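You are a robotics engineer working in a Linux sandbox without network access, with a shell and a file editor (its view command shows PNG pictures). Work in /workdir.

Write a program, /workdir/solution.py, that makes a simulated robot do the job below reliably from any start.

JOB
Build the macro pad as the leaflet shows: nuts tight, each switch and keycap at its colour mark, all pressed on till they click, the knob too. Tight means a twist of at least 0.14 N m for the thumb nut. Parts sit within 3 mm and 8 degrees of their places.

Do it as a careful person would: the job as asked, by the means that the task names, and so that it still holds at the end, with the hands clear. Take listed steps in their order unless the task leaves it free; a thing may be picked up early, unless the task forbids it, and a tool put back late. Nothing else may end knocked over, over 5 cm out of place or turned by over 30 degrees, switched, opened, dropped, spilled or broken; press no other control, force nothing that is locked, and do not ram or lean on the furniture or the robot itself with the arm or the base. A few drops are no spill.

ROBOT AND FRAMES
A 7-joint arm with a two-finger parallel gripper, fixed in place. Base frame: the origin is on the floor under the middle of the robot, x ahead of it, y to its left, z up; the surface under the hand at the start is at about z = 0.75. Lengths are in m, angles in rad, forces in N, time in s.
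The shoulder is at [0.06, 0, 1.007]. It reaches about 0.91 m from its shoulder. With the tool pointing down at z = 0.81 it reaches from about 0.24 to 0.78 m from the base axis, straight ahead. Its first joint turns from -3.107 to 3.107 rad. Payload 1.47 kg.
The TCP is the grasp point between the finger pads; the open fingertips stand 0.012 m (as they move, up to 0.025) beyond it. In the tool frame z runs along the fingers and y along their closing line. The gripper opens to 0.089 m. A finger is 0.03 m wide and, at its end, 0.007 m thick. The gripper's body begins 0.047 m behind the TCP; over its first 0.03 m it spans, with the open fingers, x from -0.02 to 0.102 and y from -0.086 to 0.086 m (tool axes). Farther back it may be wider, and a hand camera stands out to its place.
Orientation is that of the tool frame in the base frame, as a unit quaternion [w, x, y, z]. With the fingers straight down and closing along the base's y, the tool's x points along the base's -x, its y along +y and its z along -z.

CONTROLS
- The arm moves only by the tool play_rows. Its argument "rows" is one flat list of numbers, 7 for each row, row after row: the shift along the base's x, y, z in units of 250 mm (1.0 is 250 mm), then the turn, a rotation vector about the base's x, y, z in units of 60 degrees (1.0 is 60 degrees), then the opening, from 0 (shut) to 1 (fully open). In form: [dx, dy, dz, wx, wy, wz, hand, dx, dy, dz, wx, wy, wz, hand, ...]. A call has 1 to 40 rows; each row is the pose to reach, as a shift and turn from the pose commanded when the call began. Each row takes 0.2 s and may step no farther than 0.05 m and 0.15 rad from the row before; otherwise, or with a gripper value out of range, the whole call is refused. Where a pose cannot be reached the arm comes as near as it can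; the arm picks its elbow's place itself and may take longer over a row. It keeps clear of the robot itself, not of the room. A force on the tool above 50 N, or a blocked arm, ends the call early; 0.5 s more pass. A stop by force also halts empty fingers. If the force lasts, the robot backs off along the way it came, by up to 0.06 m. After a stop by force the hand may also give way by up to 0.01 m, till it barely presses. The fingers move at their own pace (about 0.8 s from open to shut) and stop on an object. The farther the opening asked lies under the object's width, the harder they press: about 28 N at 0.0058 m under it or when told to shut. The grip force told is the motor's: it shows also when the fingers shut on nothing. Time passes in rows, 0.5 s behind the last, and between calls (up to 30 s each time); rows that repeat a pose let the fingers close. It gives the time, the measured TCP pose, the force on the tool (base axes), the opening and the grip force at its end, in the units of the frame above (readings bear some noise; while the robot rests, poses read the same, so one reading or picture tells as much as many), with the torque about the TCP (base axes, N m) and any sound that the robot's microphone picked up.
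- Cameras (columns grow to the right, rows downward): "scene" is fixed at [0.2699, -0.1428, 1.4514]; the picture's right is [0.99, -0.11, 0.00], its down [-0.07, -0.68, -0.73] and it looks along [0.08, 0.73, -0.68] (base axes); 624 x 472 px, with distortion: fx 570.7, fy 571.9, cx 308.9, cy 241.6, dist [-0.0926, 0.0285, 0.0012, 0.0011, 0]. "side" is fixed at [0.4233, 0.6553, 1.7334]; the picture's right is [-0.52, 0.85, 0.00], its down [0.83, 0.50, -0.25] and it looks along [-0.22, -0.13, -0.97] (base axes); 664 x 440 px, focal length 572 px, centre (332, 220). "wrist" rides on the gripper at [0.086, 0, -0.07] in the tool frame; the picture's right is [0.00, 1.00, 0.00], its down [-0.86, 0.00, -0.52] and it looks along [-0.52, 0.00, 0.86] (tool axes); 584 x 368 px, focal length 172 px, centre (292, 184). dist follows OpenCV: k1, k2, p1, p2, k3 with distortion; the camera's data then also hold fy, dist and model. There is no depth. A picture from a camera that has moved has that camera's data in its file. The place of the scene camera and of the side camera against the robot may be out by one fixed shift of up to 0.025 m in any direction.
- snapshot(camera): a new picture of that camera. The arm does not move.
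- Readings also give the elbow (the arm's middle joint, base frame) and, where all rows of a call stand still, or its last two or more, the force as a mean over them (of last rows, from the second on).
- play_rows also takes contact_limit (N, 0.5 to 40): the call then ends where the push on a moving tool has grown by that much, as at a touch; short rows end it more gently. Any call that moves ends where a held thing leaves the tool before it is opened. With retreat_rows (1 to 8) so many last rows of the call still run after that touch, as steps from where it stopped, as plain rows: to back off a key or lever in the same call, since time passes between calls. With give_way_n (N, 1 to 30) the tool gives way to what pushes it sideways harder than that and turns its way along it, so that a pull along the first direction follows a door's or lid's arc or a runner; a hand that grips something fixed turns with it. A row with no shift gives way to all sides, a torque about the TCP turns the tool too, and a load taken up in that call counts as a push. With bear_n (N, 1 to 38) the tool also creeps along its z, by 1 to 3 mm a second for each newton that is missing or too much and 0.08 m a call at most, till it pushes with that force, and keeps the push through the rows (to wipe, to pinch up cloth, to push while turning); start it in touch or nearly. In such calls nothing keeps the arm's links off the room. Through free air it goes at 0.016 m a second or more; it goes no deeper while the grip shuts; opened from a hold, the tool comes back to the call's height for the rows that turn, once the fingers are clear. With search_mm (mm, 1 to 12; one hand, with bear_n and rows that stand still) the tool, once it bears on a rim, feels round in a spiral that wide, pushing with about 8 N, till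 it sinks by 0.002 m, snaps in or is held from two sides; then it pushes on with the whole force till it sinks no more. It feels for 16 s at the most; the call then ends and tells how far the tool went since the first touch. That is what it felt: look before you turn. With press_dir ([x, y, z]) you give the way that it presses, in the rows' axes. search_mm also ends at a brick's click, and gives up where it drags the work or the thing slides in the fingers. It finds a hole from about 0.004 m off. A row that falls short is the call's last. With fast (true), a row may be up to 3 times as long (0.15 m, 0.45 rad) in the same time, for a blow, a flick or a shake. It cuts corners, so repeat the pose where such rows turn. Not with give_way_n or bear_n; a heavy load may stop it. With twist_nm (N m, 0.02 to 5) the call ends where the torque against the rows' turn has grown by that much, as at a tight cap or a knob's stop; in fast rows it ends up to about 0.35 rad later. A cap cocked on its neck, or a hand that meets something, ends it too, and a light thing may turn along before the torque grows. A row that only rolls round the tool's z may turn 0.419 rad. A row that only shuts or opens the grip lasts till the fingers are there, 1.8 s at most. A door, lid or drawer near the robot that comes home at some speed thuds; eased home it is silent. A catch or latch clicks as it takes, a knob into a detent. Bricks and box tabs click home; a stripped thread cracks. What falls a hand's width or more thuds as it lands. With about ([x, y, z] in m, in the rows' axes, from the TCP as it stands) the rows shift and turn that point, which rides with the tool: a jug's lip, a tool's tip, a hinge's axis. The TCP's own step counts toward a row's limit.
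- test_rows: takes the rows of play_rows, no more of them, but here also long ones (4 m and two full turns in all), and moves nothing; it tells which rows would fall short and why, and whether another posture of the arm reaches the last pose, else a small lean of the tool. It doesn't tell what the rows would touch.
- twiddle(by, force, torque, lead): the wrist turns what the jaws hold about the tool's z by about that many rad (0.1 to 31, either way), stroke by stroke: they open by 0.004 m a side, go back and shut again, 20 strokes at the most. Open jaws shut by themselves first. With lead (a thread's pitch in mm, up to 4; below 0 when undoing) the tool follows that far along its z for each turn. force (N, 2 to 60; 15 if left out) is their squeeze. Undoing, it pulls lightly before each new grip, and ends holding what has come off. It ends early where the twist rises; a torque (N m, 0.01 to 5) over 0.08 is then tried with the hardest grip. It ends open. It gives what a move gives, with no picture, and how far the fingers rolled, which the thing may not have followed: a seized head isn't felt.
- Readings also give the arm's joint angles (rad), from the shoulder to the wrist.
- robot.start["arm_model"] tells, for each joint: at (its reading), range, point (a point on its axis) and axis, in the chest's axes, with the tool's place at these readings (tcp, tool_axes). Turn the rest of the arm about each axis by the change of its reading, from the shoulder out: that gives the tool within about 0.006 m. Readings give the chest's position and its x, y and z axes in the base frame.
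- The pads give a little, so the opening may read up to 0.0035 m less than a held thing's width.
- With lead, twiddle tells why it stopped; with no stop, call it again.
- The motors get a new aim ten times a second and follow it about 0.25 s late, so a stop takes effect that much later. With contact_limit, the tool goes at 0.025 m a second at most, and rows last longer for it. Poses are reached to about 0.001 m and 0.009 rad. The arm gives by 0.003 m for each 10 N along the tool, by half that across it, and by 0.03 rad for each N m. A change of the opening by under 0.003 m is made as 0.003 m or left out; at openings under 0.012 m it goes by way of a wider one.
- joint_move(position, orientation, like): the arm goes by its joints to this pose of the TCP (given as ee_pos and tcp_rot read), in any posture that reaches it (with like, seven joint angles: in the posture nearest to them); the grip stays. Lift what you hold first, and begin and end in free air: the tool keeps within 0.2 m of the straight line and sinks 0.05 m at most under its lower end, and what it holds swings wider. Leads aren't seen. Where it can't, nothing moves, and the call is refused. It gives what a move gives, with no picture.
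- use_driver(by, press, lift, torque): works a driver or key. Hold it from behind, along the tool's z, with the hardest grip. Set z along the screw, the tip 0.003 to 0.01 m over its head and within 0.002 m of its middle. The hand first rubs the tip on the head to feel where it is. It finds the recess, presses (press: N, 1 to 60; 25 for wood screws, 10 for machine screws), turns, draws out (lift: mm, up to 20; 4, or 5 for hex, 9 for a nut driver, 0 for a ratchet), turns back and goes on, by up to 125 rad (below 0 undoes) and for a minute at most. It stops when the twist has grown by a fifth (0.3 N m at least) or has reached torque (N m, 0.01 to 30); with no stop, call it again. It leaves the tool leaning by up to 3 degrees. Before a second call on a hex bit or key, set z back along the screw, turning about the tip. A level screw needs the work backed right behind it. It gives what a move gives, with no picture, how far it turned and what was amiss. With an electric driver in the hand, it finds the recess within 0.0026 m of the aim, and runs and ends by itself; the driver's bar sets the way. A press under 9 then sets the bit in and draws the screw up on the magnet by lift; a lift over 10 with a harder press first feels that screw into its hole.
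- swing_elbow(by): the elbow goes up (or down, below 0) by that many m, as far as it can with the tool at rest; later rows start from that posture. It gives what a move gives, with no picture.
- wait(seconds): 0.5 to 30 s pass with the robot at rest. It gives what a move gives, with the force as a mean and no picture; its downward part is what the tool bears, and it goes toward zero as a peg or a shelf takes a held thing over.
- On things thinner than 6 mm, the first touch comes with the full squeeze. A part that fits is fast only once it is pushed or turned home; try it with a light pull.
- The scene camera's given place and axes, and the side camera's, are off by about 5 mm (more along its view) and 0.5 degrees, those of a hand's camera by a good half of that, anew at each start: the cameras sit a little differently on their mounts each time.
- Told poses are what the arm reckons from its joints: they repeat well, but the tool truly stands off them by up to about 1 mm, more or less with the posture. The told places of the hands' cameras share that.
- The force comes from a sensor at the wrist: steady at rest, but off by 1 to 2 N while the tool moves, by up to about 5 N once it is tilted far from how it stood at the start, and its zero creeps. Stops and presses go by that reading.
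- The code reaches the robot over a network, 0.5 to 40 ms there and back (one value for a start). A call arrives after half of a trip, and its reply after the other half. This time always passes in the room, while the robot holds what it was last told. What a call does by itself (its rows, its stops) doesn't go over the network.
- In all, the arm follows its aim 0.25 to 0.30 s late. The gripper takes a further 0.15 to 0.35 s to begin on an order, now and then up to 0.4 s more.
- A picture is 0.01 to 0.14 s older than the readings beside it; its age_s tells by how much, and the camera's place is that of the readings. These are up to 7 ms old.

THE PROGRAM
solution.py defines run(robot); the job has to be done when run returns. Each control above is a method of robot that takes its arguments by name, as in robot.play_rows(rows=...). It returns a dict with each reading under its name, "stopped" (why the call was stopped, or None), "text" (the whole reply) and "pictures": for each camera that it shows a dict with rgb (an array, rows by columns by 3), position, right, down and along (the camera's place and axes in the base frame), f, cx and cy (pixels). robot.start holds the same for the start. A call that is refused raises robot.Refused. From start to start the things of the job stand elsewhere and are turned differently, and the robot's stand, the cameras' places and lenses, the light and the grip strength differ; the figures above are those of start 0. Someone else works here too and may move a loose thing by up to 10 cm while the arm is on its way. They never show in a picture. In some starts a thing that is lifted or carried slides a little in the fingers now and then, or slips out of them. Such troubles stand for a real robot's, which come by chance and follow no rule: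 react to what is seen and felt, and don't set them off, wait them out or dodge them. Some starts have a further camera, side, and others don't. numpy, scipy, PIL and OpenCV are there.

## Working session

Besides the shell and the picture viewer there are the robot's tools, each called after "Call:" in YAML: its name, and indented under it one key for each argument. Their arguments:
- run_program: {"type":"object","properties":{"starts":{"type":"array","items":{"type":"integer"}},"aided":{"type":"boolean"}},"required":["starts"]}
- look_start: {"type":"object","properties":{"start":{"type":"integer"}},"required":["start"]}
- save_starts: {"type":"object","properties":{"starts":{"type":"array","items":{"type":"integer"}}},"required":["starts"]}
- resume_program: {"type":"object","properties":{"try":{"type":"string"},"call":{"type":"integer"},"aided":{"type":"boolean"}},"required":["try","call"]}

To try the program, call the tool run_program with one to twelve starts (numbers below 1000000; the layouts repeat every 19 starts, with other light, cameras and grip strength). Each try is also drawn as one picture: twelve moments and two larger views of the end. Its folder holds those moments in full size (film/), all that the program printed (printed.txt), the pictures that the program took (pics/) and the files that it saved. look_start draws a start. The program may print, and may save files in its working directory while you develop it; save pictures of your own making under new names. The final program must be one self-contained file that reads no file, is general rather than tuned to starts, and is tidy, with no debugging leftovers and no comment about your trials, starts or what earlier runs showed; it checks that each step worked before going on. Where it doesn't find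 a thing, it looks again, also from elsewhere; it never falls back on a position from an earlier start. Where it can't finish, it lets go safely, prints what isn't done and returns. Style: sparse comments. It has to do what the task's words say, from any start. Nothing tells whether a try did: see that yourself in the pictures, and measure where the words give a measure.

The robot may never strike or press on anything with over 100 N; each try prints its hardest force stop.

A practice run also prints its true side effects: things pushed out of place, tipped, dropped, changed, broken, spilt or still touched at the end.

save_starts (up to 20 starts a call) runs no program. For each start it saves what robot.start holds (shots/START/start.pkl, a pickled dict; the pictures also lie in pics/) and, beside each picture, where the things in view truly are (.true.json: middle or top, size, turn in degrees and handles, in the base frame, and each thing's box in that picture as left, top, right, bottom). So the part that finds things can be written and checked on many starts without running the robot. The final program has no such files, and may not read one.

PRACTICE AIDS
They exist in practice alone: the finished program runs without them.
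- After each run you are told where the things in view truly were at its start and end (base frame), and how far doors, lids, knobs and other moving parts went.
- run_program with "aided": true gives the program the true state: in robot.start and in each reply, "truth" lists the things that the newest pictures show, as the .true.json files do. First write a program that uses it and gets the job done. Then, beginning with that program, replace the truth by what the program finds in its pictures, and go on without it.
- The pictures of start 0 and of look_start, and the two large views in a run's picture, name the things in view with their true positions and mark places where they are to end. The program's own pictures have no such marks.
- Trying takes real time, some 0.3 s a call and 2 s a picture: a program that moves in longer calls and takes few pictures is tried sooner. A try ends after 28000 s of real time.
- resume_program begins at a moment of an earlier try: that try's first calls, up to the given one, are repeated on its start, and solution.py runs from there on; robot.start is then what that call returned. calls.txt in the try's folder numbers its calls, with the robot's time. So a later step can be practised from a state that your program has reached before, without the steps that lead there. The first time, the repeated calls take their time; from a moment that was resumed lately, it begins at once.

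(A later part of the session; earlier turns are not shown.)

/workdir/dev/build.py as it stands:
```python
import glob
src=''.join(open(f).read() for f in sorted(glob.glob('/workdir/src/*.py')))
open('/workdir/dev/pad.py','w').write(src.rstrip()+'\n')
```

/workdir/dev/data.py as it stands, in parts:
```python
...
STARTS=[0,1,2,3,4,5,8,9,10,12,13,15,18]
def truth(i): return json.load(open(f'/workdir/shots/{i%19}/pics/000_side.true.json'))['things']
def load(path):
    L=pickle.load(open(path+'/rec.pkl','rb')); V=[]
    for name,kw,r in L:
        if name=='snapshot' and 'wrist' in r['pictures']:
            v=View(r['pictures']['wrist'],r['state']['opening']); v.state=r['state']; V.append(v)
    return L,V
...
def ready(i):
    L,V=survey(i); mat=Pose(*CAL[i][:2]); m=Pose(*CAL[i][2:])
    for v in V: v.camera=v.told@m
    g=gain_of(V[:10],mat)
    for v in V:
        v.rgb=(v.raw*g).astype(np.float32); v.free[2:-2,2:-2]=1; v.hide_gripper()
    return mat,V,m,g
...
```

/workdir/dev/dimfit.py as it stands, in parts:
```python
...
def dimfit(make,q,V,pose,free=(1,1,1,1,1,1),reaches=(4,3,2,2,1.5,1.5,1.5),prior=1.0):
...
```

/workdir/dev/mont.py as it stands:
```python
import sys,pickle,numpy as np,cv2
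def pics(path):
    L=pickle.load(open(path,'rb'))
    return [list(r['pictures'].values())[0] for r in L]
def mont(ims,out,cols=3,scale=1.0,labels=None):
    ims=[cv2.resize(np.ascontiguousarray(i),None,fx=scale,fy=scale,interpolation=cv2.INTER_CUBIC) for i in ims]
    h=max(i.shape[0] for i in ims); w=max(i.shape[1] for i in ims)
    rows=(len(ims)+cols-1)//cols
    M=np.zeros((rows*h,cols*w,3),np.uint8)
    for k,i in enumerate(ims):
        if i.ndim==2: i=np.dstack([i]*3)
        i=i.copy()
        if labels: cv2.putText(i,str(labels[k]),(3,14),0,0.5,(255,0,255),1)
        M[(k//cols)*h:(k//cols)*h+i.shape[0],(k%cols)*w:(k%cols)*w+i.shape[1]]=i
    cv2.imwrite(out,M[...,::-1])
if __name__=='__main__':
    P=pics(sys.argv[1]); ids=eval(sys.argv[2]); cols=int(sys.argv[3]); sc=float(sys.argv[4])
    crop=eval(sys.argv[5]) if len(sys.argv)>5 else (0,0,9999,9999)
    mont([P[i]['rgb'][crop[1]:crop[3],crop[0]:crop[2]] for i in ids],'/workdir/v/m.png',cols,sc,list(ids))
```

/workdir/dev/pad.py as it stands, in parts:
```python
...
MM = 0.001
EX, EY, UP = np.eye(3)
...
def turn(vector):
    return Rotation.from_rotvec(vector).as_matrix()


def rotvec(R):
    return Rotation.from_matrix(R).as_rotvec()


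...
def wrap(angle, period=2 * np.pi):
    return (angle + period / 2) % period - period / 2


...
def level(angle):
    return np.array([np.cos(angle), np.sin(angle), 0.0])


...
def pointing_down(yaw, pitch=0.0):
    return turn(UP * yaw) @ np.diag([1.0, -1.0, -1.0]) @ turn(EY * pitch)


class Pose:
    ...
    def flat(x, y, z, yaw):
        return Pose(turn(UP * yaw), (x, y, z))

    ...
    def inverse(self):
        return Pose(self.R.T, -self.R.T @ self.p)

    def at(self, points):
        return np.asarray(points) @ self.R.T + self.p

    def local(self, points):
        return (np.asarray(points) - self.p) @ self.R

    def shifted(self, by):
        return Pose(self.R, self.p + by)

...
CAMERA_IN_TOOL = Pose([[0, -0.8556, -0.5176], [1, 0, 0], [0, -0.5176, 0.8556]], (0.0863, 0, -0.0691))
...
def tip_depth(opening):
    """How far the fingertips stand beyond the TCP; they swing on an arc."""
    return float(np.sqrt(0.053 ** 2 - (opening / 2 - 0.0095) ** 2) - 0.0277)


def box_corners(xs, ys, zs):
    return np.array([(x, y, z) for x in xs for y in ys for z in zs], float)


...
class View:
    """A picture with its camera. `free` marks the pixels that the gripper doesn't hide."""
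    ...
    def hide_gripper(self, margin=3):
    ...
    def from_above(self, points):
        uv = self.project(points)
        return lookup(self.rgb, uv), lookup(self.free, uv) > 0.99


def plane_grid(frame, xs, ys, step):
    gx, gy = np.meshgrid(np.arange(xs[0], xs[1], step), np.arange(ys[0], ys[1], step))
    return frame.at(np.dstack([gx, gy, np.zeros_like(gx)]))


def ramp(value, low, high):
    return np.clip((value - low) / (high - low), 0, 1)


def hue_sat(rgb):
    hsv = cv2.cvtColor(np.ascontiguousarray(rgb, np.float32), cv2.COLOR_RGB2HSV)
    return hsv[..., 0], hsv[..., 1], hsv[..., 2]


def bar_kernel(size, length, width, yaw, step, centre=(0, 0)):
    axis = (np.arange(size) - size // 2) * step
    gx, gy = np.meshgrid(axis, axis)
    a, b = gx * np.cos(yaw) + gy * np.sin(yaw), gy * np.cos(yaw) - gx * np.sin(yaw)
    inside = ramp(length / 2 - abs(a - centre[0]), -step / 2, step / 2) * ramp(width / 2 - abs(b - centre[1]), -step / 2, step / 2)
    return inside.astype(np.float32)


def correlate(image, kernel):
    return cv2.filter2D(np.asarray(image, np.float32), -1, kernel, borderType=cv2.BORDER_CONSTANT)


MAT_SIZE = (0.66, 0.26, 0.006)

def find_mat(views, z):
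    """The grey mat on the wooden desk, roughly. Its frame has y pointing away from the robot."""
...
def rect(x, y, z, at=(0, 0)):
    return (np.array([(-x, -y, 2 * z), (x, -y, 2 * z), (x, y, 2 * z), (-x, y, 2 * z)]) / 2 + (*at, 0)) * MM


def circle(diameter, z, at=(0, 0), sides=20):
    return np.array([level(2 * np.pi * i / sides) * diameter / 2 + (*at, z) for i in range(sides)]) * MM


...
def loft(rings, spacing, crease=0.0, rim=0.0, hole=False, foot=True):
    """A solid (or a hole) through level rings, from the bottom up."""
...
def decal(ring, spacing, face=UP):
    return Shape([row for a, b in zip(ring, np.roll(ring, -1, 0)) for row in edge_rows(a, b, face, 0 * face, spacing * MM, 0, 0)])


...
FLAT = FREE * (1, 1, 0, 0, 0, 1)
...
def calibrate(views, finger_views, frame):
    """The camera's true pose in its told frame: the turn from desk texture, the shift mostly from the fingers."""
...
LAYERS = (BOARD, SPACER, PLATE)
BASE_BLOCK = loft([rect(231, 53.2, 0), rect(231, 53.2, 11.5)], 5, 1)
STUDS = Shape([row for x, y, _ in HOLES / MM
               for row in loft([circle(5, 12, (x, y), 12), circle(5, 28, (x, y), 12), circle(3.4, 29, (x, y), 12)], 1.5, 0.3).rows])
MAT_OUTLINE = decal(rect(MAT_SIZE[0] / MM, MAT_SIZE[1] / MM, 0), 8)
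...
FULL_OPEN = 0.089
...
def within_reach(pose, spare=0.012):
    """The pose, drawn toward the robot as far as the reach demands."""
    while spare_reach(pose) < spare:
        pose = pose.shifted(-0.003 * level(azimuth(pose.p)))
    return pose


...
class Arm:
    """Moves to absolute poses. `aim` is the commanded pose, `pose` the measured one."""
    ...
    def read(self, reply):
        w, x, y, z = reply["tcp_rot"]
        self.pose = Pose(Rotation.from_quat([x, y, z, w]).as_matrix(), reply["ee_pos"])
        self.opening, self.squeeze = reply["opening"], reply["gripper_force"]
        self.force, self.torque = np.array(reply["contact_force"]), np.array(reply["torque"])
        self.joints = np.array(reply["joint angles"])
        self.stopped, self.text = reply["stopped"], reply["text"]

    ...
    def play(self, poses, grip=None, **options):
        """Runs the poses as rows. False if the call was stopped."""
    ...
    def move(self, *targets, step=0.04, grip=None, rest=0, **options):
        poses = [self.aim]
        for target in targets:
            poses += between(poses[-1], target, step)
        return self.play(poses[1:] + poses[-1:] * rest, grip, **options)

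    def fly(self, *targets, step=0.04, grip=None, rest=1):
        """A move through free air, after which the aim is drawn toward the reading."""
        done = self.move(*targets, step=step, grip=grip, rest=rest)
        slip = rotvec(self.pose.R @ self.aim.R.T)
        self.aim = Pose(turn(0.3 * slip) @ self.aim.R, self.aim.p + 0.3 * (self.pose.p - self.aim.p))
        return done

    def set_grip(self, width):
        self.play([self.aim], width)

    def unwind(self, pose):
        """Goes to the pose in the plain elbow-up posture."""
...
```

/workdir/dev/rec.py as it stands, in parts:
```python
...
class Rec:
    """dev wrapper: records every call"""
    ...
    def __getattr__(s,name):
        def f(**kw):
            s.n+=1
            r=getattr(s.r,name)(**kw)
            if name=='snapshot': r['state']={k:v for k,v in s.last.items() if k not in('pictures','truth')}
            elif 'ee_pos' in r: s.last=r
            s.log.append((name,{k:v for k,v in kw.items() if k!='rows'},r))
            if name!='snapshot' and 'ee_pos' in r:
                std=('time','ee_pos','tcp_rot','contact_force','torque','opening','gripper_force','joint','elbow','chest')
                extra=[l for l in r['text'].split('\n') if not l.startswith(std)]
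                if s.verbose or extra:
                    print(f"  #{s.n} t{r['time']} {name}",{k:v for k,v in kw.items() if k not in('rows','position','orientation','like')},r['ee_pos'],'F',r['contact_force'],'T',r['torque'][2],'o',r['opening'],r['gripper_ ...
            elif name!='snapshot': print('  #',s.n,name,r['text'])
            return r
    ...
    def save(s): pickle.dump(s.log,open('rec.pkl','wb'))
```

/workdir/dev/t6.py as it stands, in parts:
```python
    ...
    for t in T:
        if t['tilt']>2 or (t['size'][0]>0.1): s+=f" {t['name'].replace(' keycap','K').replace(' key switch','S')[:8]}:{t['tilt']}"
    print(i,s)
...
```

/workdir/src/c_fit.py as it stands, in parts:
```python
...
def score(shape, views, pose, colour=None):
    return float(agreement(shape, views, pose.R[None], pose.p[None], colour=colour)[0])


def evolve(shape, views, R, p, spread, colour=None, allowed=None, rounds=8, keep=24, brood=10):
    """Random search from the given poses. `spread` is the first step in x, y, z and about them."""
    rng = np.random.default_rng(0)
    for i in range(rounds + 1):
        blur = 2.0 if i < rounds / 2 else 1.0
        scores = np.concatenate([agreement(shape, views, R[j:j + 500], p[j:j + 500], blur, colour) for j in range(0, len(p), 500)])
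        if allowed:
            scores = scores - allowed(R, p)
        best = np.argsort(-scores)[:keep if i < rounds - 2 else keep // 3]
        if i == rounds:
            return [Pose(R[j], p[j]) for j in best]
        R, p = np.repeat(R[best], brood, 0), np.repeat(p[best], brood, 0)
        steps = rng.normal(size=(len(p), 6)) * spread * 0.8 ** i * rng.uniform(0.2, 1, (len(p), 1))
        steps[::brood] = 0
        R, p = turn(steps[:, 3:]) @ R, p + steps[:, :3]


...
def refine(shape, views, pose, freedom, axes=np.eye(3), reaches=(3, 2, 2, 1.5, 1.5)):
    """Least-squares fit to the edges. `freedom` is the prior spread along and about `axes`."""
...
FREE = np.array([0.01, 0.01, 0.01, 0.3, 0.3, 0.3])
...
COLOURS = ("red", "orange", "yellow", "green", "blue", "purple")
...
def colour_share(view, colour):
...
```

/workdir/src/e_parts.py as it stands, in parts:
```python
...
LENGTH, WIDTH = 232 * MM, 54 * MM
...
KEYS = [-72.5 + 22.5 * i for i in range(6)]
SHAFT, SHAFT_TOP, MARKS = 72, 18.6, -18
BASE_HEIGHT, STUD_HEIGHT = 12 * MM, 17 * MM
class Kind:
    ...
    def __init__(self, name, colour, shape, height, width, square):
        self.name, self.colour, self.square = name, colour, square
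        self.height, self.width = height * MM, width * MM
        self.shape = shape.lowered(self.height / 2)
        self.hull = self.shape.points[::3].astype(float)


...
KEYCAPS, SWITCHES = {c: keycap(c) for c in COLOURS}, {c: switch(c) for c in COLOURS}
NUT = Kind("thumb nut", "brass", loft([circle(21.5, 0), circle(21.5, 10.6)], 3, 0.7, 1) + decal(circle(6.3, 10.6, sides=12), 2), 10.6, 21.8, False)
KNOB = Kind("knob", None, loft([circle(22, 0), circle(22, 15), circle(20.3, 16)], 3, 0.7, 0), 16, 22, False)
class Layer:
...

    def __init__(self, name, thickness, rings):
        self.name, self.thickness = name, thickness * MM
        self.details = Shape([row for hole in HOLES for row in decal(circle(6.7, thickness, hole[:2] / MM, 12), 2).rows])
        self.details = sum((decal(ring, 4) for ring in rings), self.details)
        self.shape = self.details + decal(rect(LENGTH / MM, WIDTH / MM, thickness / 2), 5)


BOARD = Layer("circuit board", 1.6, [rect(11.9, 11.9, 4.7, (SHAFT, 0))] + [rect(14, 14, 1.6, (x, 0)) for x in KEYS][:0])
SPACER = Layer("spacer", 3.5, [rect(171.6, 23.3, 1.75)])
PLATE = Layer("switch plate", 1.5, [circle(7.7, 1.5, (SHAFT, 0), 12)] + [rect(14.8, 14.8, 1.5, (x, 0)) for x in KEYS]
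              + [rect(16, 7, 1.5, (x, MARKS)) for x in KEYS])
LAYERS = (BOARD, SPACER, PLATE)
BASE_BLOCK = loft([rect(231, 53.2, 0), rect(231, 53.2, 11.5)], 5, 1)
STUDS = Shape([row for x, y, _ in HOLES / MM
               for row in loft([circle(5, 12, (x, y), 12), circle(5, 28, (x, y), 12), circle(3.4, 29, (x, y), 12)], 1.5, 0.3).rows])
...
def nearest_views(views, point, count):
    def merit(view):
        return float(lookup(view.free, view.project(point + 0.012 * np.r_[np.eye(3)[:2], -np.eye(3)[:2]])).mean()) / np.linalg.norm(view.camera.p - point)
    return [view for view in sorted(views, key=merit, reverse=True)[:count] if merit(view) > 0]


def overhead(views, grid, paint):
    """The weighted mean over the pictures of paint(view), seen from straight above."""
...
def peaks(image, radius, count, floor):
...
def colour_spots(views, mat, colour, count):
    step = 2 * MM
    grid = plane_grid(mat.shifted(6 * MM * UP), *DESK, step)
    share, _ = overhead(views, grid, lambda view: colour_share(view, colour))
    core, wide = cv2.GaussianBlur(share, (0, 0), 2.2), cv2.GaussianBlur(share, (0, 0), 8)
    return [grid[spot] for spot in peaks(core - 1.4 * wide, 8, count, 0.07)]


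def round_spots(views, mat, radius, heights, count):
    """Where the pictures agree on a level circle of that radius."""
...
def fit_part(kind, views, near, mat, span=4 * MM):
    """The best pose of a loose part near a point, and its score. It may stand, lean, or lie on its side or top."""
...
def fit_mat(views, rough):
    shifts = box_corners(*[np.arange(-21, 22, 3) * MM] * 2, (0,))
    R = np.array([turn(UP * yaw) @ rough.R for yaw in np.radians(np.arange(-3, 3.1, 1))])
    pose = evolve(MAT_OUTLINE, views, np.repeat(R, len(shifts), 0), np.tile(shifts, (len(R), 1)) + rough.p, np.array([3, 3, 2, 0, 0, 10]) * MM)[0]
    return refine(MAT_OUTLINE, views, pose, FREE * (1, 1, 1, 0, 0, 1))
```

```bash
cd /workdir; cat >> src/e_parts.py <<'E'


def find_parts(views, mat, wanted, taken=lambda point: False):
    """One pose for each of the wanted kinds that the pictures show, as (kind, pose) pairs."""
    options = []
    for colour in {kind.colour for kind in wanted}:
        spots = colour_spots(views, mat, colour, 6) if colour else round_spots(views, mat, 10.5 * MM, (16 * MM, 11 * MM), 24)
        for spot in [spot for spot in spots if not taken(spot)][:4 if colour else 24]:
            near = nearest_views(views, spot, 4)
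            for kind in {kind for kind in wanted if kind.colour == colour} if near else ():
                if colour or plainness(near, spot) > 0.6:
                    merit, pose = fit_part(kind, near, spot, mat)
                    options.append((merit, kind, pose))
    found, wanted = [], list(wanted)
    for merit, kind, pose in sorted(options, key=lambda option: (option[1] is KNOB, -option[0])):
        if kind in wanted and merit > 0.3 and not taken(pose.p) and all(np.linalg.norm(pose.p - other.p) > 0.013 for _, other in found):
            wanted.remove(kind)
            found.append((kind, pose))
    return found


def plainness(views, point):
    """The share of colourless pixels round a point."""
    patch = point + box_corners(*[np.linspace(-5, 5, 5) * MM] * 2, (0,))
    return float(np.mean([hue_sat(view.from_above(patch)[0][None])[1] < 0.3 for view in views]))


def whiteness(view):
    _, sat, value = hue_sat(view.rgb)
    return ramp(sat, 0.3, 0.2) * ramp(value, 115, 150)


def layer_guesses(layer, views, mat):
    """Rough level poses of a layer, from its colours seen from above."""
    step, size = 3 * MM, 91
    frame = mat.shifted(9 * MM * UP)
    grid = plane_grid(frame, (-0.6, 0.6), (-0.25, 0.25), step)

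    def bar(length, width, yaw, centre=(0, 0)):
        return bar_kernel(size, length, width, yaw, step, centre)

    def contrast(inner, outer):
        return inner / inner.sum() - outer / outer.sum()

    if layer is PLATE:
        images = [overhead(views, grid, lambda view: colour_share(view, colour))[0] for colour in COLOURS]
    else:
        images = [overhead(views, grid, whiteness if layer is SPACER else lambda view: colour_share(view, "board"))[0]]
    guesses = []
    for yaw in np.radians(np.arange(0, 360 if layer is PLATE else 180, 3)):
        if layer is PLATE:
            marks = [bar(0.016, 0.007, yaw, (x * MM, MARKS * MM)) for x in KEYS]
            kernels = [contrast(mark, bar(0.14, 0.03, yaw, (-0.016, -0.012)) - mark) / 6 for mark in marks]
        else:
            body = bar(LENGTH, WIDTH, yaw) - bar(0.172, 0.023, yaw) * (layer is SPACER)
            kernels = [contrast(body, bar(LENGTH + 0.02, WIDTH + 0.02, yaw) - body)]
        fit = sum(correlate(image, kernel) for image, kernel in zip(images, kernels))
        spot = np.unravel_index(fit.argmax(), fit.shape)
        guesses.append((fit[spot], Pose.flat(*grid[spot], mat.yaw + yaw)))
    kept = []
    for _, pose in sorted(guesses, key=lambda guess: -guess[0]):
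        if all(np.linalg.norm(pose.p - other.p) > 0.02 or abs(wrap(pose.yaw - other.yaw)) > 0.2 for other in kept):
            kept.append(pose)
    return kept[:2]


def fit_layer(layer, views, guess, spread=1.0):
    rng = np.random.default_rng(0)
    spread = spread * np.array([4 * MM, 4 * MM, 4 * MM, 0.15, 0.03, 0.02])
    steps = rng.normal(size=(300, 6)) * spread * rng.uniform(0, 1, (300, 1))
    R, p = guess.R @ turn(steps[:, 3:]), guess.p + steps[:, :3] @ guess.R.T
    pose = evolve(layer.shape, views, R, p, spread * 0.7, axes=guess.R, keep=16)[0]
    return refine(layer.shape, views, pose, FREE)


def either_way(layer, views, pose):
    """The pose or its half turn, whichever puts the holes where they show."""
    other = refine(layer.shape, views, pose @ Pose.flat(0, 0, 0, np.pi), FREE)
    return max((pose, other), key=lambda pose: score(layer.details, views, pose))


def find_layer(layer, views, mat):
    results = []
    for guess in layer_guesses(layer, views, mat):
        near = nearest_views(views, guess.p, 5)
        pose = either_way(layer, near, fit_layer(layer, near, guess))
        results.append((score(layer.shape, near, pose), pose))
    return max(results, key=lambda result: result[0])


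def find_base(views, mat, layers):
    """The block with the two studs: a bar of the layers' size that is none of them."""
    step = 2 * MM
    grid = plane_grid(mat.shifted(BASE_HEIGHT * UP), (-0.45, 0.45), (-0.2, 0.2), step)
    gx, gy = np.gradient(cv2.GaussianBlur(overhead(views, grid, lambda view: np.log(view.rgb.mean(2) + 30))[0], (0, 0), 0.7))[::-1]
    norm = gx * gx + gy * gy + 0.02 ** 2
    field = np.array([gx * gx - gy * gy, 2 * gx * gy]) / norm
    guesses = []
    for yaw in np.radians(np.arange(-90, 90, 2)):
        ky, kx = np.gradient(cv2.GaussianBlur(bar_kernel(131, LENGTH, WIDTH, yaw, step), (0, 0), 0.8))
        fit = correlate(field[0], kx * kx - ky * ky) + correlate(field[1], 2 * kx * ky)
        fit[(abs(mat.local(grid)[..., :2]) > np.array(MAT_SIZE[:2]) / 2 - 0.02).any(2)] = 0
        guesses += [(fit[spot], Pose.flat(*grid[spot][:2], mat.p[2], mat.yaw + yaw)) for spot in peaks(fit, 15, 8, 0)]
    guesses = [pose for _, pose in sorted(guesses, key=lambda guess: -guess[0]) if all(np.linalg.norm(pose.p - other.p) > 0.04 for other in layers)]
    results = []
    for guess in guesses[:5]:
        near = nearest_views(views, guess.p, 6)
        pose = evolve(BASE_BLOCK, near, guess.R[None], guess.p[None], np.array([3, 3, 1, 0, 0, 15]) * MM, brood=16, keep=12)[0]
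        pose = refine(BASE_BLOCK, near, pose, FREE * (1, 1, 1, 0, 0, 1))
        results += [(score(BASE_BLOCK, near, pose) + score(STUDS, near, way), way) for way in (pose, pose @ Pose.flat(0, 0, 0, np.pi))]
    return max(results, key=lambda result: result[0])
E
python3 - <<'E'
s=open('/workdir/src/c_fit.py').read()
s=s.replace("colour=None, allowed=None, rounds=8, keep=24, brood=10):","colour=None, allowed=None, axes=np.eye(3), rounds=8, keep=24, brood=10):")
s=s.replace("`spread` is the first step in x, y, z and about them.","`spread` is the first step along and about `axes`.")
s=s.replace("R, p = turn(steps[:, 3:]) @ R, p + steps[:, :3]","R, p = turn(steps[:, 3:] @ axes.T) @ R, p + steps[:, :3] @ axes.T")
open('/workdir/src/c_fit.py','w').write(s)
E
python3 dev/build.py; cd dev; cat > t_all.py <<'E'
from data import *
ALL=list(KEYCAPS.values())+list(SWITCHES.values())+[NUT,NUT,KNOB]
f=lambda a:str(np.round(np.array(a)*1000).astype(int)).replace('  ',' ').replace('[ ','[')
for i in [int(a) for a in sys.argv[1:]] or STARTS:
    mat,V,m,g=ready(i); V=V[:10]; t=time.time(); mat=fit_mat(V,mat); T=truth(i); s=f'S{i} matz {mat.p[2]*1000:.1f}'; Ls=[]
    for l,nm in zip(LAYERS,('circuit','spacer','switch plate')):
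        sc,p=find_layer(l,V,mat); tt=[x for x in T if x['name'].startswith(nm)][0]; c=p.at([0,0,tt['size'][2]/2])
        s+=f" | {nm[:3]} {sc:.2f} {f(c-tt['centre'])} y{wrap(np.degrees(p.yaw)-tt['yaw'],360):.1f} t{np.degrees(p.tilt):.0f}/{tt['tilt']}"
        if sc>0.4: Ls.append(p)
        if l is PLATE: plate=p
    t1=time.time(); sc,b=find_base(V,mat,Ls); s+=f" | base {sc:.2f} {f(mat.local(b.p))} y{np.degrees(wrap(b.yaw-mat.yaw)):.1f}"
    t2=time.time(); P=find_parts(V,mat,ALL,lambda q:any((abs(o.local(q)[:2])<(0.116,0.027)).all() for o in(plate,b)))
    print(s,f'{t1-t:.1f} {t2-t1:.1f} {time.time()-t2:.1f}s'); s='    '; dz=[]
    for k in set(ALL):
        if sum(a is k for a,_ in P)<ALL.count(k): s+=' MISSING '+k.name
    for k,p in P:
        c=[x for x in T if x['name'].replace('key switch','switch')==k.name]
        if not c: s+=f" {k.name} @{f(mat.local(p.p))} t{np.degrees(p.tilt):.0f}"; continue
        tt=min(c,key=lambda x:np.linalg.norm(p.p-x['centre'])); d=p.p-tt['centre']; dz.append(d)
        if np.linalg.norm(d)>0.003 or abs(np.degrees(p.tilt)-tt['tilt'])>6: s+=f" BAD {k.name} {f(d)} t{np.degrees(p.tilt):.0f}/{tt['tilt']}"
    print(s,'med',np.median(dz,0)*1000,flush=True)
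E
(python3 t_all.py 0 1 2 3 4 5 8 > /tmp/a.txt 2>&1 &  python3 t_all.py 9 10 12 13 15 18 > /tmp/b.txt 2>&1; wait); cat /tmp/a.txt /tmp/b.txt
```

```text
S0 matz 753.0 | cir 0.75 [0 0 -3] y0.3 t2/2 | spa 0.84 [1 0 1] y0.3 t12/12 | swi 0.55 [1 0 -2] y0.1 t0/0 | base 0.80 [61 85 2] y-0.0 4.7 1.5 8.5s
     BAD yellow keycap [0 0 0] t0/25 purple keycap @[125 -75  7] t0 BAD green keycap [0 0 -2] t0/17 knob @[339 -40  6] t14 med [-0.174  0.419 -1.525]
S1 matz 753.8 | cir 0.73 [1 -1 -1] y-0.2 t4/4 | spa 0.88 [0 -2 1] y-0.1 t2/0 | swi 0.04 [361 -370  1] y59.1 t18/4 | base 0.83 [60 85 3] y0.0 4.5 1.5 7.8s
     MISSING green keycap MISSING yellow switch MISSING blue switch MISSING thumb nut purple keycap @[143 -108  8] t0 BAD orange keycap [242 111 -4] t51/0 knob @[-273 -87  10] t29 med [ 0.168 -1.321 -0.469]
S2 matz 753.3 | cir 0.75 [-1 0 -1] y0.3 t6/6 | spa 0.88 [0 0 1] y0.5 t12/12 | swi 0.59 [-1 0 -1] y0.2 t0/0 | base 0.79 [61 85 3] y-0.0 4.4 1.5 8.5s
     purple keycap @[100 -129  7] t0 knob @[271 -103  9] t0 med [-0.59   0.034 -1.057]
S3 matz 753.0 | cir 0.66 [1 -1 -2] y0.1 t1/0 | spa 0.87 [0 -1 0] y-0.1 t2/0 | swi 0.31 [1 -1 -2] y-0.1 t0/0 | base 0.84 [60 85 3] y0.0 4.5 1.5 8.4s
     BAD purple switch [0 -1 -3] t0/0 BAD blue keycap [-1 -1 -2] t0/16 purple keycap @[111 -136  5] t20 knob @[290 -87 10] t0 med [-0.335 -0.813 -1.807]
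S4 matz 753.3 | cir 0.75 [0 -1 -1] y0.3 t1/0 | spa 0.87 [0 -1 2] y-0.1 t9/8 | swi 0.52 [1 -1 -1] y0.0 t1/0 | base 0.79 [61 85 3] y-0.0 4.4 1.5 8.8s
     purple keycap @[125 -75  7] t0 knob @[299 -65 10] t0 med [-0.515 -0.765 -0.93 ]
S5 matz 753.0 | cir 0.76 [-1 0 -2] y0.5 t3/1 | spa 0.86 [-1 0 1] y-0.3 t2/0 | swi 0.53 [0 0 -1] y0.2 t0/0 | base 0.60 [59 86 12] y0.1 4.3 1.5 8.4s
     purple keycap @[116 -93  7] t0 knob @[297 -121  10] t0 med [-0.77   0.628 -0.712]
S8 matz 754.3 | cir 0.76 [0 1 0] y0.0 t12/12 | spa 0.87 [0 0 1] y-0.1 t1/0 | swi 0.61 [0 0 0] y0.1 t1/0 | base 0.81 [61 85 2] y-0.0 4.4 1.4 8.2s
     purple keycap @[115 -118  6] t0 knob @[289 -40  9] t0 med [-0.049 -0.174 -0.451]
S9 matz 754.2 | cir 0.66 [-1 -1 1] y-0.4 t4/1 | spa 0.79 [0 0 2] y0.1 t18/21 | swi 0.52 [-1 -1 1] y0.0 t0/0 | base 0.82 [61 85 2] y0.0 4.7 1.6 8.0s
     purple keycap @[151 -134  5] t30 knob @[312 25 10] t0 med [-0.306 -0.168 -0.294]
S10 matz 754.5 | cir 0.71 [-1 0 0] y-0.0 t6/6 | spa 0.87 [-1 0 2] y-0.2 t3/3 | swi 0.49 [0 -1 0] y0.0 t0/0 | base 0.85 [60 85 3] y0.1 4.5 1.6 9.0s
     purple keycap @[125 -75  7] t0 knob @[342 -56  6] t12 med [-0.29   0.382  0.242]
S12 matz 754.0 | cir 0.77 [0 1 0] y0.3 t1/0 | spa 0.87 [0 0 1] y0.1 t1/0 | swi 0.60 [1 1 -1] y0.1 t1/0 | base 0.86 [60 85 3] y0.0 4.6 1.6 8.9s
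     purple keycap @[96 -135  4] t57 knob @[314 -7 10] t0 med [ 0.033  1.021 -0.543]
S13 matz 753.3 | cir 0.83 [0 0 -2] y-0.3 t1/0 | spa 0.87 [0 0 -1] y-0.1 t3/0 | swi 0.62 [1 0 -2] y0.0 t0/0 | base 0.82 [60 85 2] y0.0 4.6 1.6 8.7s
     purple keycap @[153 -111  6] t0 knob @[305 31  9] t0 med [-0.08   0.3   -1.302]
S15 matz 753.6 | cir 0.73 [0 0 -1] y0.2 t1/0 | spa 0.89 [0 0 0] y0.0 t2/0 | swi 0.13 [240 -413  0] y-12.3 t13/0 | base 0.86 [60 85 3] y0.0 4.4 1.5 9.0s
     purple keycap @[125 -102  7] t0 BAD orange keycap [-304 667  -4] t63/0 BAD green keycap [-152 315  4] t33/0 knob @[340 -69  6] t16 med [ 0.534 -0.403 -0.957]
S18 matz 754.1 | cir 0.74 [2 0 -1] y0.2 t3/3 | spa 0.89 [1 0 1] y-0.0 t1/0 | swi 0.60 [2 0 0] y-0.5 t1/0 | base 0.61 [-269 -87  3] y0.0 4.3 1.5 8.5s
     purple keycap @[125 -75  6] t0 knob @[330 42  9] t0 med [ 1.063 -0.507 -0.493]
```

```bash
cd /workdir/dev; cat > t7.py <<'E'
from dimfit import *
ims=[]
for i in (5,18):
    mat,V,m,g=ready(i); V=V[:10]; mat=fit_mat(V,mat)
    grid=plane_grid(mat.shifted(0.014*UP),(-0.45,0.45),(-0.2,0.2),0.001)
    im=overhead(V,grid,lambda v:np.log(v.rgb.mean(2)+30))[0]; ims.append(np.clip(np.exp(im)-30,0,255).astype(np.uint8)[::-1])
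for i in (12,8,10,13):
    mat,V,m,g=ready(i); mat=fit_mat(V[:10],mat)
    q,p=dimfit(lambda a,b:decal(rect(a,b,0),8),(660,260),V,mat,(1,1,1,0,0,1),prior=0.01); print(q,p.p[2])
mont(ims,'/workdir/v/m.png',1)
E
python3 t7.py
```

```text
[660. 260.] 0.7540721211412329
[660. 260.] 0.7543641483130198
[660. 260.] 0.7545989504407361
[660. 260.] 0.7533380951791604
```

View /workdir/v/m.png

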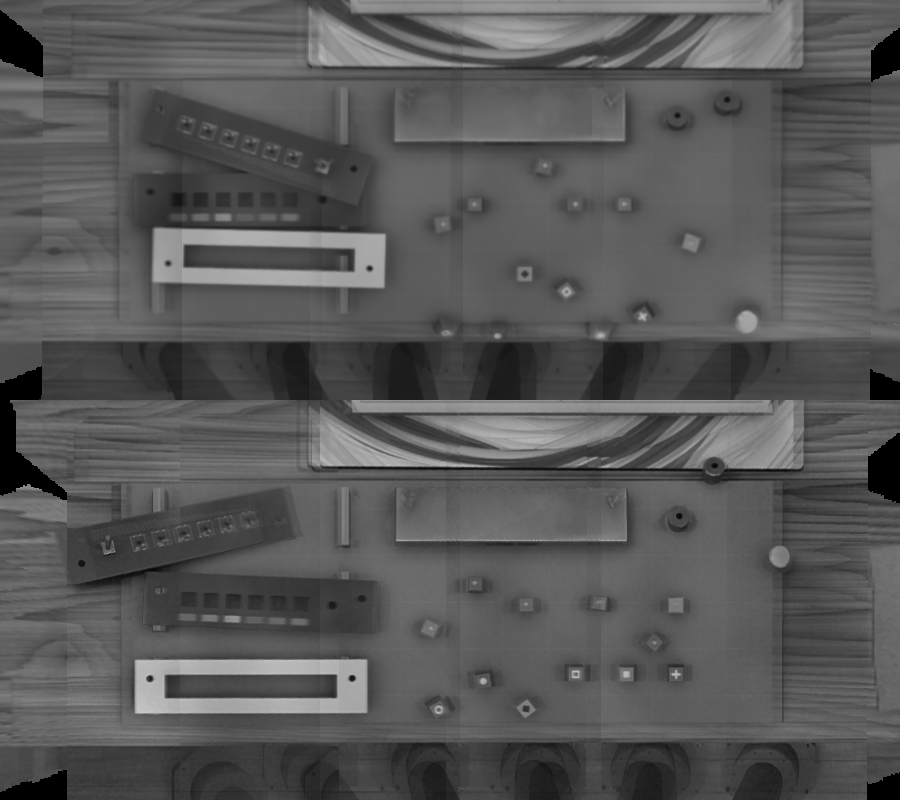

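```bash
cd /workdir; python3 - <<'E'
s=open('/workdir/src/e_parts.py').read()
s=s.replace('''    field = np.array([gx * gx - gy * gy, 2 * gx * gy]) / norm
''','''    field = np.array([gx * gx - gy * gy, 2 * gx * gy]) / norm
    for pose in layers:
        field[:, on_layer(pose, grid, 8 * MM)] = 0
''')
s=s.replace('''    guesses = [pose for _, pose in sorted(guesses, key=lambda guess: -guess[0]) if all(np.linalg.norm(pose.p - other.p) > 0.04 for other in layers)]
    results = []
    for guess in guesses[:5]:''','''    results = []
    for _, guess in sorted(guesses, key=lambda guess: -guess[0])[:4]:''')
s=s.replace("for spot in peaks(fit, 15, 8, 0)]","for spot in peaks(fit, 15, 2, 0)]")
s=s.replace('''np.array([3, 3, 1, 0, 0, 15]) * MM, brood=16, keep=12)[0]
        pose = refine(BASE_BLOCK, near, pose, FREE * (1, 1, 1, 0, 0, 1))''','''np.array([3, 3, 0, 0, 0, 15]) * MM, brood=16, keep=12)[0]
        pose = refine(BASE_BLOCK, near, pose, FLAT)''')
s=s.replace('''def whiteness''','''def on_layer(pose, points, margin=0.0):
    return (abs(pose.local(points)[..., :2]) < (LENGTH / 2 + margin, WIDTH / 2 + margin)).all(-1)


def whiteness''')
s=s.replace('''    def __init__(self, name, thickness, rings):''','''    def __init__(self, name, thickness, rings=(), windows=()):''')
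s=s.replace('''        self.shape = self.details + decal(rect(LENGTH / MM, WIDTH / MM, thickness / 2), 5)''','''        self.shape = self.details + loft([rect(LENGTH / MM, WIDTH / MM, z) for z in (0, thickness)], 5)
        for size in windows:
            self.shape += loft([rect(*size, z) for z in (0, thickness)], 5, hole=True)''')
s=s.replace(''' + [rect(14, 14, 1.6, (x, 0)) for x in KEYS][:0])''',')')
s=s.replace('''3.5, [rect(171.6, 23.3, 1.75)])''','''3.5, windows=[(172, 24)])''')
open('/workdir/src/e_parts.py','w').write(s)
E
python3 dev/build.py; cd dev; cat > t7.py <<'E'
from dimfit import *
for i in (12,8,10,13,4):
    mat,V,m,g=ready(i); mat=fit_mat(V[:10],mat)
    q,p=dimfit(lambda a,b:decal(rect(a,b,0),7.7),(659,259),V,mat,(1,1,1,0,0,1),prior=0.01); print('mat',q,p.p[2])
    p=find_layer(SPACER,V[:10],mat)[1]
    print('spacer',*(lambda q,p:(q,p.p,np.degrees(p.tilt)))(*dimfit(lambda t,l,w,a,b:loft([rect(l,w,0),rect(l,w,t)],4.7)+loft([rect(a,b,0),rect(a,b,t)],4.7,hole=True),(3.5,232,54,172,24),V[:10],p,prior=0.1)))
    p=find_base(V[:10],mat,[p])[1]
    def base(l,w,t,x,y,d,h):
        s=loft([rect(l,w,0),rect(l,w,t)],2,1,1)
        for a in(-x,x): s=s+loft([circle(d,t,(a,y),12),circle(d,t+h-1,(a,y),12),circle(d-1.6,t+h,(a,y),12)],0.6,0.3,1)
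        return s
    print('base',*(lambda q,p:(q,p.p))(*dimfit(base,(231.2,53.2,11.5,101,7.6,5,17.2),V,p.shifted(0.002*UP),(1,1,1,0,0,1),prior=0.1)))
E
python3 t7.py
```

```text
mat [659.008 258.847] 0.7547527389986237
spacer [  0.798 232.608  54.444 172.051  23.575] [0.15  0.52  0.766] 0.26705311015511446
base [230.482  53.011  11.123 101.028   7.64    3.752  18.155] [0.459 0.447 0.757]
mat [658.887 258.82 ] 0.7549904339123684
spacer [  0.509 232.323  54.215 172.109  23.67 ] [0.538 0.405 0.767] 0.2855200837715776
base [230.646  52.71   11.575 101.077   7.751   3.766  17.562] [0.69  0.14  0.757]
mat [658.061 258.963] 0.7552934089721914
spacer [  0.569 231.761  54.08  171.788  23.806] [0.276 0.446 0.765] 2.933907392290372
base [230.404  53.343  11.178 100.915   7.531   3.195  18.543] [0.495 0.481 0.757]
mat [658.973 259.517] 0.753622837963737
spacer [  1.818 232.536  54.681 171.64   23.773] [0.119 0.614 0.764] 0.422865353411665
base [230.394  53.364   0.165 100.889   7.966   3.792  17.68 ] [0.424 0.552 0.767]
mat [659.032 258.995] 0.7540700798253142
spacer [  1.188 232.612  54.661 171.587  23.23 ] [0.235 0.454 0.764] 8.125484121379495
base [230.414  53.697  10.891 100.476   7.819   4.703  17.02 ] [0.459 0.445 0.757]
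```

```bash
cd /workdir; python3 - <<'E'
s=open('/workdir/src/e_parts.py').read()
s=s.replace('''rings=(), windows=()):''','''rings=(), windows=()):''')
s=s.replace('''        self.shape = self.details + loft([rect(LENGTH / MM, WIDTH / MM, z) for z in (0, thickness)], 5)
        for size in windows:
            self.shape += loft([rect(*size, z) for z in (0, thickness)], 5, hole=True)''','''        self.shape = sum((decal(rect(*size, thickness), 5) for size in [(LENGTH / MM, WIDTH / MM), *windows]), self.details)''')
s=s.replace("windows=[(172, 24)]","windows=[(171.8, 23.6)]")
s=s.replace("loft([rect(231, 53.2, 0), rect(231, 53.2, 11.5)], 5, 1)","loft([rect(230.5, 53.2, 1), rect(230.5, 53.2, 12)], 5, 1)")
s=s.replace("loft([circle(5, 12, (x, y), 12), circle(5, 28, (x, y), 12), circle(3.4, 29, (x, y), 12)], 1.5, 0.3)","loft([circle(4.4, 12, (x, y), 12), circle(4.4, 28.3, (x, y), 12), circle(3, 29.3, (x, y), 12)], 1.5, 0.3)")
open('/workdir/src/e_parts.py','w').write(s)
s=open('/workdir/src/b_view.py').read()
s=s.replace("MAT_SIZE = (0.66, 0.26, 0.006)","MAT_SIZE = (0.659, 0.259, 0.006)")
open('/workdir/src/b_view.py','w').write(s)
E
cat > src/g_eyes.py <<'E'


# ---------------------------------------------------------------- looking round

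DESK_HEIGHT = 0.75


class Stuck(Exception):
    pass


class Station:
    """The arm and its camera at the mat."""

    def __init__(self, robot):
        self.robot, self.arm = robot, Arm(robot)
        self.mount, self.gain = Pose(np.eye(3), np.zeros(3)), np.ones(3)
        self.mat = None

    def adopt(self, view, masked=True):
        view.camera, view.rgb, view.cache = view.told @ self.mount, (view.raw * self.gain).astype(np.float32), {}
        view.free[2:-2, 2:-2] = 1
        if masked:
            view.hide_gripper()
        return view

    def look(self, masked=True):
        return self.adopt(View(self.robot.snapshot(camera="wrist")["pictures"]["wrist"], self.arm.opening), masked)

    def over(self, point, yaw, height):
        """The tool pose that puts the camera straight over a point, with the TCP that high over the mat."""
        spot = point - level(yaw) * CAMERA_IN_TOOL.p[0]
        return within_reach(Pose(pointing_down(yaw), (*spot[:2], self.mat.p[2] + height)))

    def sweep(self):
        """Pictures of the whole mat, going out with the camera one way and coming back with it the other way."""
        views = []
        for yaw, stops in ((np.pi, (0.2, 0.06, -0.08, -0.22, -0.36)), (0, (-0.2, -0.06, 0.08, 0.22, 0.36))):
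            for x in stops:
                self.arm.fly(self.over(self.mat.at((x, -0.02, 0)), self.mat.yaw + yaw, 0.135))
                views.append(self.look())
        return views

    def get_bearings(self):
        arm, z = self.arm, DESK_HEIGHT + MAT_SIZE[2]
        views = [View(self.robot.start["pictures"]["scene"]), self.adopt(View(self.robot.start["pictures"]["wrist"], arm.opening))]
        self.mat, merit = find_mat(views, z)
        arm.unwind(self.over(self.mat.at((0.1, -0.02, 0)), self.mat.yaw + np.pi, 0.24))
        views = self.sweep()
        fingers = []
        for opening in (FULL_OPEN, 0.04):
            arm.fly(self.over(self.mat.at((0.22, -0.03, 0)), self.mat.yaw, 0.09), grip=opening, rest=4)
            fingers.append(self.look(masked=False))
        self.mount = calibrate(views, fingers, self.mat.shifted(-3 * MM * UP))
        patch = plane_grid(self.mat, (-0.05, 0.3), (-0.1, 0.04), 4 * MM)
        self.gain = 100 / np.median(np.concatenate([rgb[seen] for rgb, seen in (view.from_above(patch) for view in views)]), 0)
        views = [self.adopt(view) for view in views]
        self.mat = fit_mat(views, self.mat)
        return views
E
cat > dev/harness.py <<'E'
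import sys,pickle,os; sys.path.insert(0,'/workdir/dev')
from pad import *
from rec import Rec
np.set_printoptions(precision=2,suppress=True,linewidth=170)
def begin(robot,verbose=False):
    sys.stdout=open('out.txt','w',buffering=1); return Rec(robot,verbose)
def mm(a): return np.round(np.asarray(a)*1000,1)
def show(p): return f"{mm(p.p)} r{np.degrees(rotvec(p.R)).round(2)}"
def checkpoint(job,name):
    d={k:v for k,v in job.__dict__.items() if k not in('robot','arm')}
    for v in d.get('views',()): v.cache={}
    n=job.robot.n+getattr(job.robot,'n0',0) if 'n0' in job.robot.__dict__ else job.robot.n
    pickle.dump((d,job.arm.aim,job.arm.grip,n),open(f'ck_{name}.pkl','wb')); print('CHECKPOINT',name,'call',n)
def restore(job,path):
    d,job.arm.aim,job.arm.grip,n=pickle.load(open('/workdir/runs/'+path,'rb')); job.__dict__.update(d); job.robot.n=n
E
python3 dev/build.py; cat > solution.py <<'E'
import sys; sys.path.insert(0,'/workdir/dev')
from harness import *
def run(robot):
    robot=begin(robot); job=Station(robot); arm=job.arm
    try:
        V=job.get_bearings(); mat=job.mat; print('mat',show(mat),'mount',show(job.mount))
        job.layers={l.name:find_layer(l,V,mat)[1] for l in LAYERS}
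        base=find_base(V,mat,list(job.layers.values()))[1]; print('base',show(base))
        job.parts=[(k.name,p) for k,p in find_parts(V,mat,list(KEYCAPS.values())+list(SWITCHES.values())+[NUT,NUT,KNOB],lambda q:on_layer(base,q) or on_layer(job.layers['switch plate'],q))]
        for yaw in(0,np.pi):
            C=[]
            for x in(0.1,0.0,-0.09):
                arm.fly(job.over(base.at((x*np.cos(yaw)+0.05*np.cos(yaw),0,0)),base.yaw+yaw,0.075),grip=0.07); C.append(job.look())
            b=refine(BASE_BLOCK+STUDS,C,base,FREE*(1,1,1,0,0,1)); print('base',yaw,show(b),score(BASE_BLOCK,C,b),score(STUDS,C,b))
            for c in C: print('   ',show(refine(BASE_BLOCK+STUDS,[c],b,FREE*(1,1,1,0,0,1))),mm(c.tool.p-arm.pose.p) if c is C[-1] else '')
        job.base=b
        # touch the base top and the mat with shut fingers
        for q,z in((b.at((0,0,0)),0.768),(mat.at((0.03,0.03,0)),0.756)):
            R=pointing_down(mat.yaw+np.pi); t=tip_depth(0.02)
            arm.fly(Pose(R,(*q[:2],0.84)),Pose(R,(*q[:2],z+t+0.005)),grip=0.02)
            arm.move(Pose(R,(*q[:2],z+t-0.006)),step=0.001,contact_limit=2); print('touch',mm(arm.pose.p[2]-t),arm.force,arm.stopped)
            if z>0.76:
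                for d in (0.002,0.004,0.008):
                    arm.move(Pose(R,(*q[:2],z+t-d)),step=0.002,rest=2); print('push',d,mm(arm.pose.p[2]-t),arm.force)
                arm.play([arm.aim]*10,bear_n=20); print('bear',mm(arm.pose.p[2]-t),arm.force)
            arm.fly(Pose(R,(*q[:2],0.84)))
        checkpoint(job,'a')
    finally: robot.save()
E
```

```text
(no output)
```

Call:
run_program:
  starts: [12]

```text
start 12: the program ran to its end; ended at 76 s after 50 calls; force stops 0; side effects: none; picture: runs/008_start12/film.png
truly, at the start (base frame, m): circuit board middle [0.269, 0.615, 0.773], turned -45.0 degrees; spacer frame middle [0.15, 0.52, 0.766], turned 142.0 degrees; switch plate middle [0.215, 0.569, 0.765], turned -45.0 degrees; thumb nut middle [0.583, 0.299, 0.761], turned 148.0 degrees; thumb nut middle [0.677, 0.298, 0.76], turned 150.0 degrees; red key switch middle [0.428, 0.32, 0.764], turned -132.0 degrees; orange key switch middle [0.336, 0.442, 0.764], turned -45.0 degrees; yellow key switch middle [0.513, 0.265, 0.764], turned -45.0 degrees; green key switch middle [0.373, 0.456, 0.764], turned 52.0 degrees; blue key switch middle [0.501, 0.298, 0.764], turned 65.0 degrees; purple key switch middle [0.372, 0.375, 0.764], turned 125.0 degrees; red keycap middle [0.322, 0.357, 0.761], turned -45.0 degrees; orange keycap middle [0.438, 0.241, 0.761], turned 100.0 degrees; yellow keycap middle [0.302, 0.302, 0.761], turned 3.0 degrees; green keycap middle [0.481, 0.218, 0.761], turned -139.0 degrees; blue keycap middle [0.243, 0.396, 0.761], turned 168.0 degrees
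truly, at the end (base frame, m): circuit board middle [0.269, 0.615, 0.773], turned -45.0 degrees; spacer frame middle [0.15, 0.52, 0.766], turned 142.0 degrees; switch plate middle [0.216, 0.569, 0.765], turned -45.0 degrees; thumb nut middle [0.583, 0.299, 0.761], turned 148.0 degrees; thumb nut middle [0.677, 0.298, 0.76], turned 150.0 degrees; red key switch middle [0.428, 0.32, 0.764], turned -132.0 degrees; orange key switch middle [0.336, 0.442, 0.764], turned -45.0 degrees; yellow key switch middle [0.513, 0.265, 0.764], turned -45.0 degrees; green key switch middle [0.373, 0.456, 0.764], turned 52.0 degrees; blue key switch middle [0.501, 0.298, 0.764], turned 65.0 degrees; purple key switch middle [0.372, 0.375, 0.764], turned 125.0 degrees; red keycap middle [0.322, 0.357, 0.761], turned -45.0 degrees; orange keycap middle [0.438, 0.241, 0.761], turned 100.0 degrees; yellow keycap middle [0.302, 0.302, 0.761], turned 3.0 degrees; green keycap middle [0.481, 0.218, 0.761], turned -139.0 degrees; blue keycap middle [0.243, 0.396, 0.761], turned 168.0 degrees
```

```bash
cd /workdir; cat $(ls -d runs/* | tail -1)/out.txt | cut -c1-260; tail -3 $(ls -d runs/* | tail -1)/calls.txt
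```

```text
  #24 t26.3 play_rows {} [0.4375, 0.3044, 0.8459] F [0.0, 0.1, 0.1] T 0.01 o 0.0889 0.1 mean force: [-0.1, 0.22, 0.04]
  #26 t28.9 play_rows {} [0.4375, 0.3044, 0.8459] F [0.0, 0.1, 0.2] T 0.0 o 0.0396 0.1 mean force: [-0.03, 0.07, 0.17]
mat [357.1 428.9 754.8] r[  0.     0.   -44.88] mount [-2.  -0.7  1.2] r[ 0.05  0.31 -0.15]
base [460.1 447.  754.8] r[  0.     0.   -44.98]
base 0 [458.3 448.  754.5] r[  0.     0.   -44.87] 0.756447402076618 0.29376967870537984
    [456.9 449.2 753.6] r[  0.     0.   -44.84] 
    [457.9 448.4 754.7] r[  0.     0.   -44.86] 
    [458.6 447.9 754.6] r[  0.    0.  -44.8] [ 0.1  0.6 -0.1]
base 3.141592653589793 [459.4 447.1 756.3] r[  0.     0.   -44.96] 0.7137272111341024 0.32161689764404366
    [459.2 447.4 756.7] r[  0.     0.   -44.93] 
    [460.4 446.  755.5] r[  0.     0.   -44.84] 
    [459.8 446.1 755.1] r[  0.     0.   -44.63] [0.  0.1 0.1]
  #42 t62.3 play_rows {'contact_limit': 2} [0.4597, 0.4474, 0.7955] F [0.0, 0.1, 0.7] T 0.01 o 0.02 0.2 stopped in row 6: the force on the tool changed by as much as was asked; the commanded pose now lies on the row's line, as far along as the tool got
touch 770.2 [0.  0.1 0.7] stopped in row 6: the force on the tool changed by as much as was asked; the commanded pose now lies on the row's line, as far along as the tool got
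  #43 t63.8 play_rows {} [0.4601, 0.4482, 0.795] F [-0.5, -0.2, 6.1] T -0.02 o 0.02 0.1 mean force: [-0.31, -0.65, 6.14]
push 0.002 769.7 [-0.5 -0.2  6.1]
  #44 t65.2 play_rows {} [0.4602, 0.4483, 0.7949] F [-1.5, -1.4, 9.3] T -0.01 o 0.02 0.3 mean force: [-1.45, -1.27, 9.09]
push 0.004 769.6 [-1.5 -1.4  9.3]
  #45 t67.7 play_rows {} [0.4616, 0.4496, 0.7941] F [-3.4, -3.4, 21.4] T 0.0 o 0.0255 6.5 mean force: [-4.12, -4.32, 21.98]
push 0.008 768.8 [-3.4 -3.4 21.4]
  #46 t70.2 play_rows {'bear_n': 20} [0.4608, 0.4488, 0.795] F [-2.9, -3.8, 20.6] T 0.01 o 0.0167 3.9 mean force: [-2.93, -3.73, 20.39]
bear 769.7 [-2.9 -3.8 20.6]
  #47 t71.2 play_rows {} [0.4566, 0.444, 0.8248] F [-0.1, 0.2, -0.7] T 0.0 o 0.0196 0.0 stopped in row 3: the held thing left the tool; the commanded pose is now the measured one
  #49 t74.6 play_rows {'contact_limit': 2} [0.3998, 0.4292, 0.7817] F [0.0, 0.0, 0.3] T 0.0 o 0.0196 0.1 stopped in row 7: the force on the tool changed by as much as was asked; the commanded pose now lies on the row's line, as far along as the tool got
touch 756.4 [0.  0.  0.3] stopped in row 7: the force on the tool changed by as much as was asked; the commanded pose now lies on the row's line, as far along as the tool got
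CHECKPOINT a call 50
48 72.7 s play_rows
49 74.6 s play_rows
50 75.7 s play_rows
```

```bash
cd /workdir; cat > dev/exp.py <<'E'
from harness import *
def settle(arm,target,tol=0.0004,tries=4,log=False):
    for i in range(tries):
        e=target.p-arm.pose.p; w=rotvec(target.R@arm.pose.R.T)
        if log: print('     settle',mm(e),np.degrees(w))
        if np.linalg.norm(e[:2])+0.1*abs(w[2])<tol: break
        arm.play([Pose(turn(w)@arm.aim.R,arm.aim.p+e)]*2)
def pick_layer(job,layer,pose,x=0.0,below=0.004):
    arm=job.arm
    yaw=pose.yaw+np.pi*(abs(wrap(pose.yaw-job.base.yaw))<np.pi/2)
    C=[]
    for d in(0.06,0.0):
        arm.fly(job.over(pose.p+level(yaw)*(0.086-d+0.02),yaw,0.08),grip=0.066); C.append(job.look())
    pose=refine(layer.shape,C,pose,FREE); print(layer.name,show(pose),score(layer.shape,C,pose))
    g=Pose(pointing_down(pose.yaw+np.pi*(abs(wrap(pose.yaw-yaw))>1)),pose.at((x,0,0))+UP*(tip_depth(0.054)-below))
    arm.fly(g.shifted(0.02*UP)); arm.move(g,step=0.005,contact_limit=4,rest=1); arm.set_grip(0.04); print('grip',arm.opening,arm.squeeze,arm.force)
    held=arm.pose.inverse()@pose
    arm.fly(g.shifted(0.05*UP),step=0.015)
    return held
def in_hand(job,layer,held):
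    v=job.look(); p=job.arm.pose@held
    p=refine(layer.shape,[v],p,FREE); h=job.arm.pose.inverse()@p
    print('in hand',show(held.inverse()@h),round(score(layer.shape,[v],p),2)); return h
E
cat > solution.py <<'E'
import sys; sys.path.insert(0,'/workdir/dev')
from exp import *
def run(robot):
    robot=begin(robot); job=Station(robot); arm=job.arm; restore(job,'008_start12/ck_a.pkl')
    try:
        base=job.base=Pose(job.base.R,(0.4589,0.4475,0.7555))
        held=pick_layer(job,BOARD,job.layers['circuit board']); held=in_hand(job,BOARD,held)
        top=base.shifted(0.033*UP)
        arm.fly((top@held.inverse()).shifted(0.02*UP),top@held.inverse(),step=0.025); held=in_hand(job,BOARD,held)
        checkpoint(job,'b')
        for off in[(0,0),(0,1),(0,2),(0,3),(0,-1),(0,-2),(0,-3),(1,0),(2,0),(3,0),(-1,0),(-2,0),(-3,0)]:
            t=top.shifted(base.R@np.r_[off,0]*MM)@held.inverse()
            arm.move(t,rest=1); settle(arm,t,log=off==(0,0)); e=base.local((arm.pose@held).p)
            arm.move(arm.aim.shifted(-0.011*UP),step=0.0015,contact_limit=3)
            p=base.inverse()@arm.pose@held
            print('OFF',off,mm(e),'->',show(p),arm.force,arm.torque,bool(arm.stopped))
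            arm.move(arm.aim.shifted((0.033-p.p[2])*UP),step=0.004,rest=1); held=in_hand(job,BOARD,held)
    finally: robot.save()
E
sed -i 's/if s.verbose or extra:/extra=[l for l in extra if not l.startswith(("mean force","joints allow"))]\n                extra=[l[:75] for l in extra]\n                if s.verbose or extra:/' dev/rec.py
```

```text
(no output)
```

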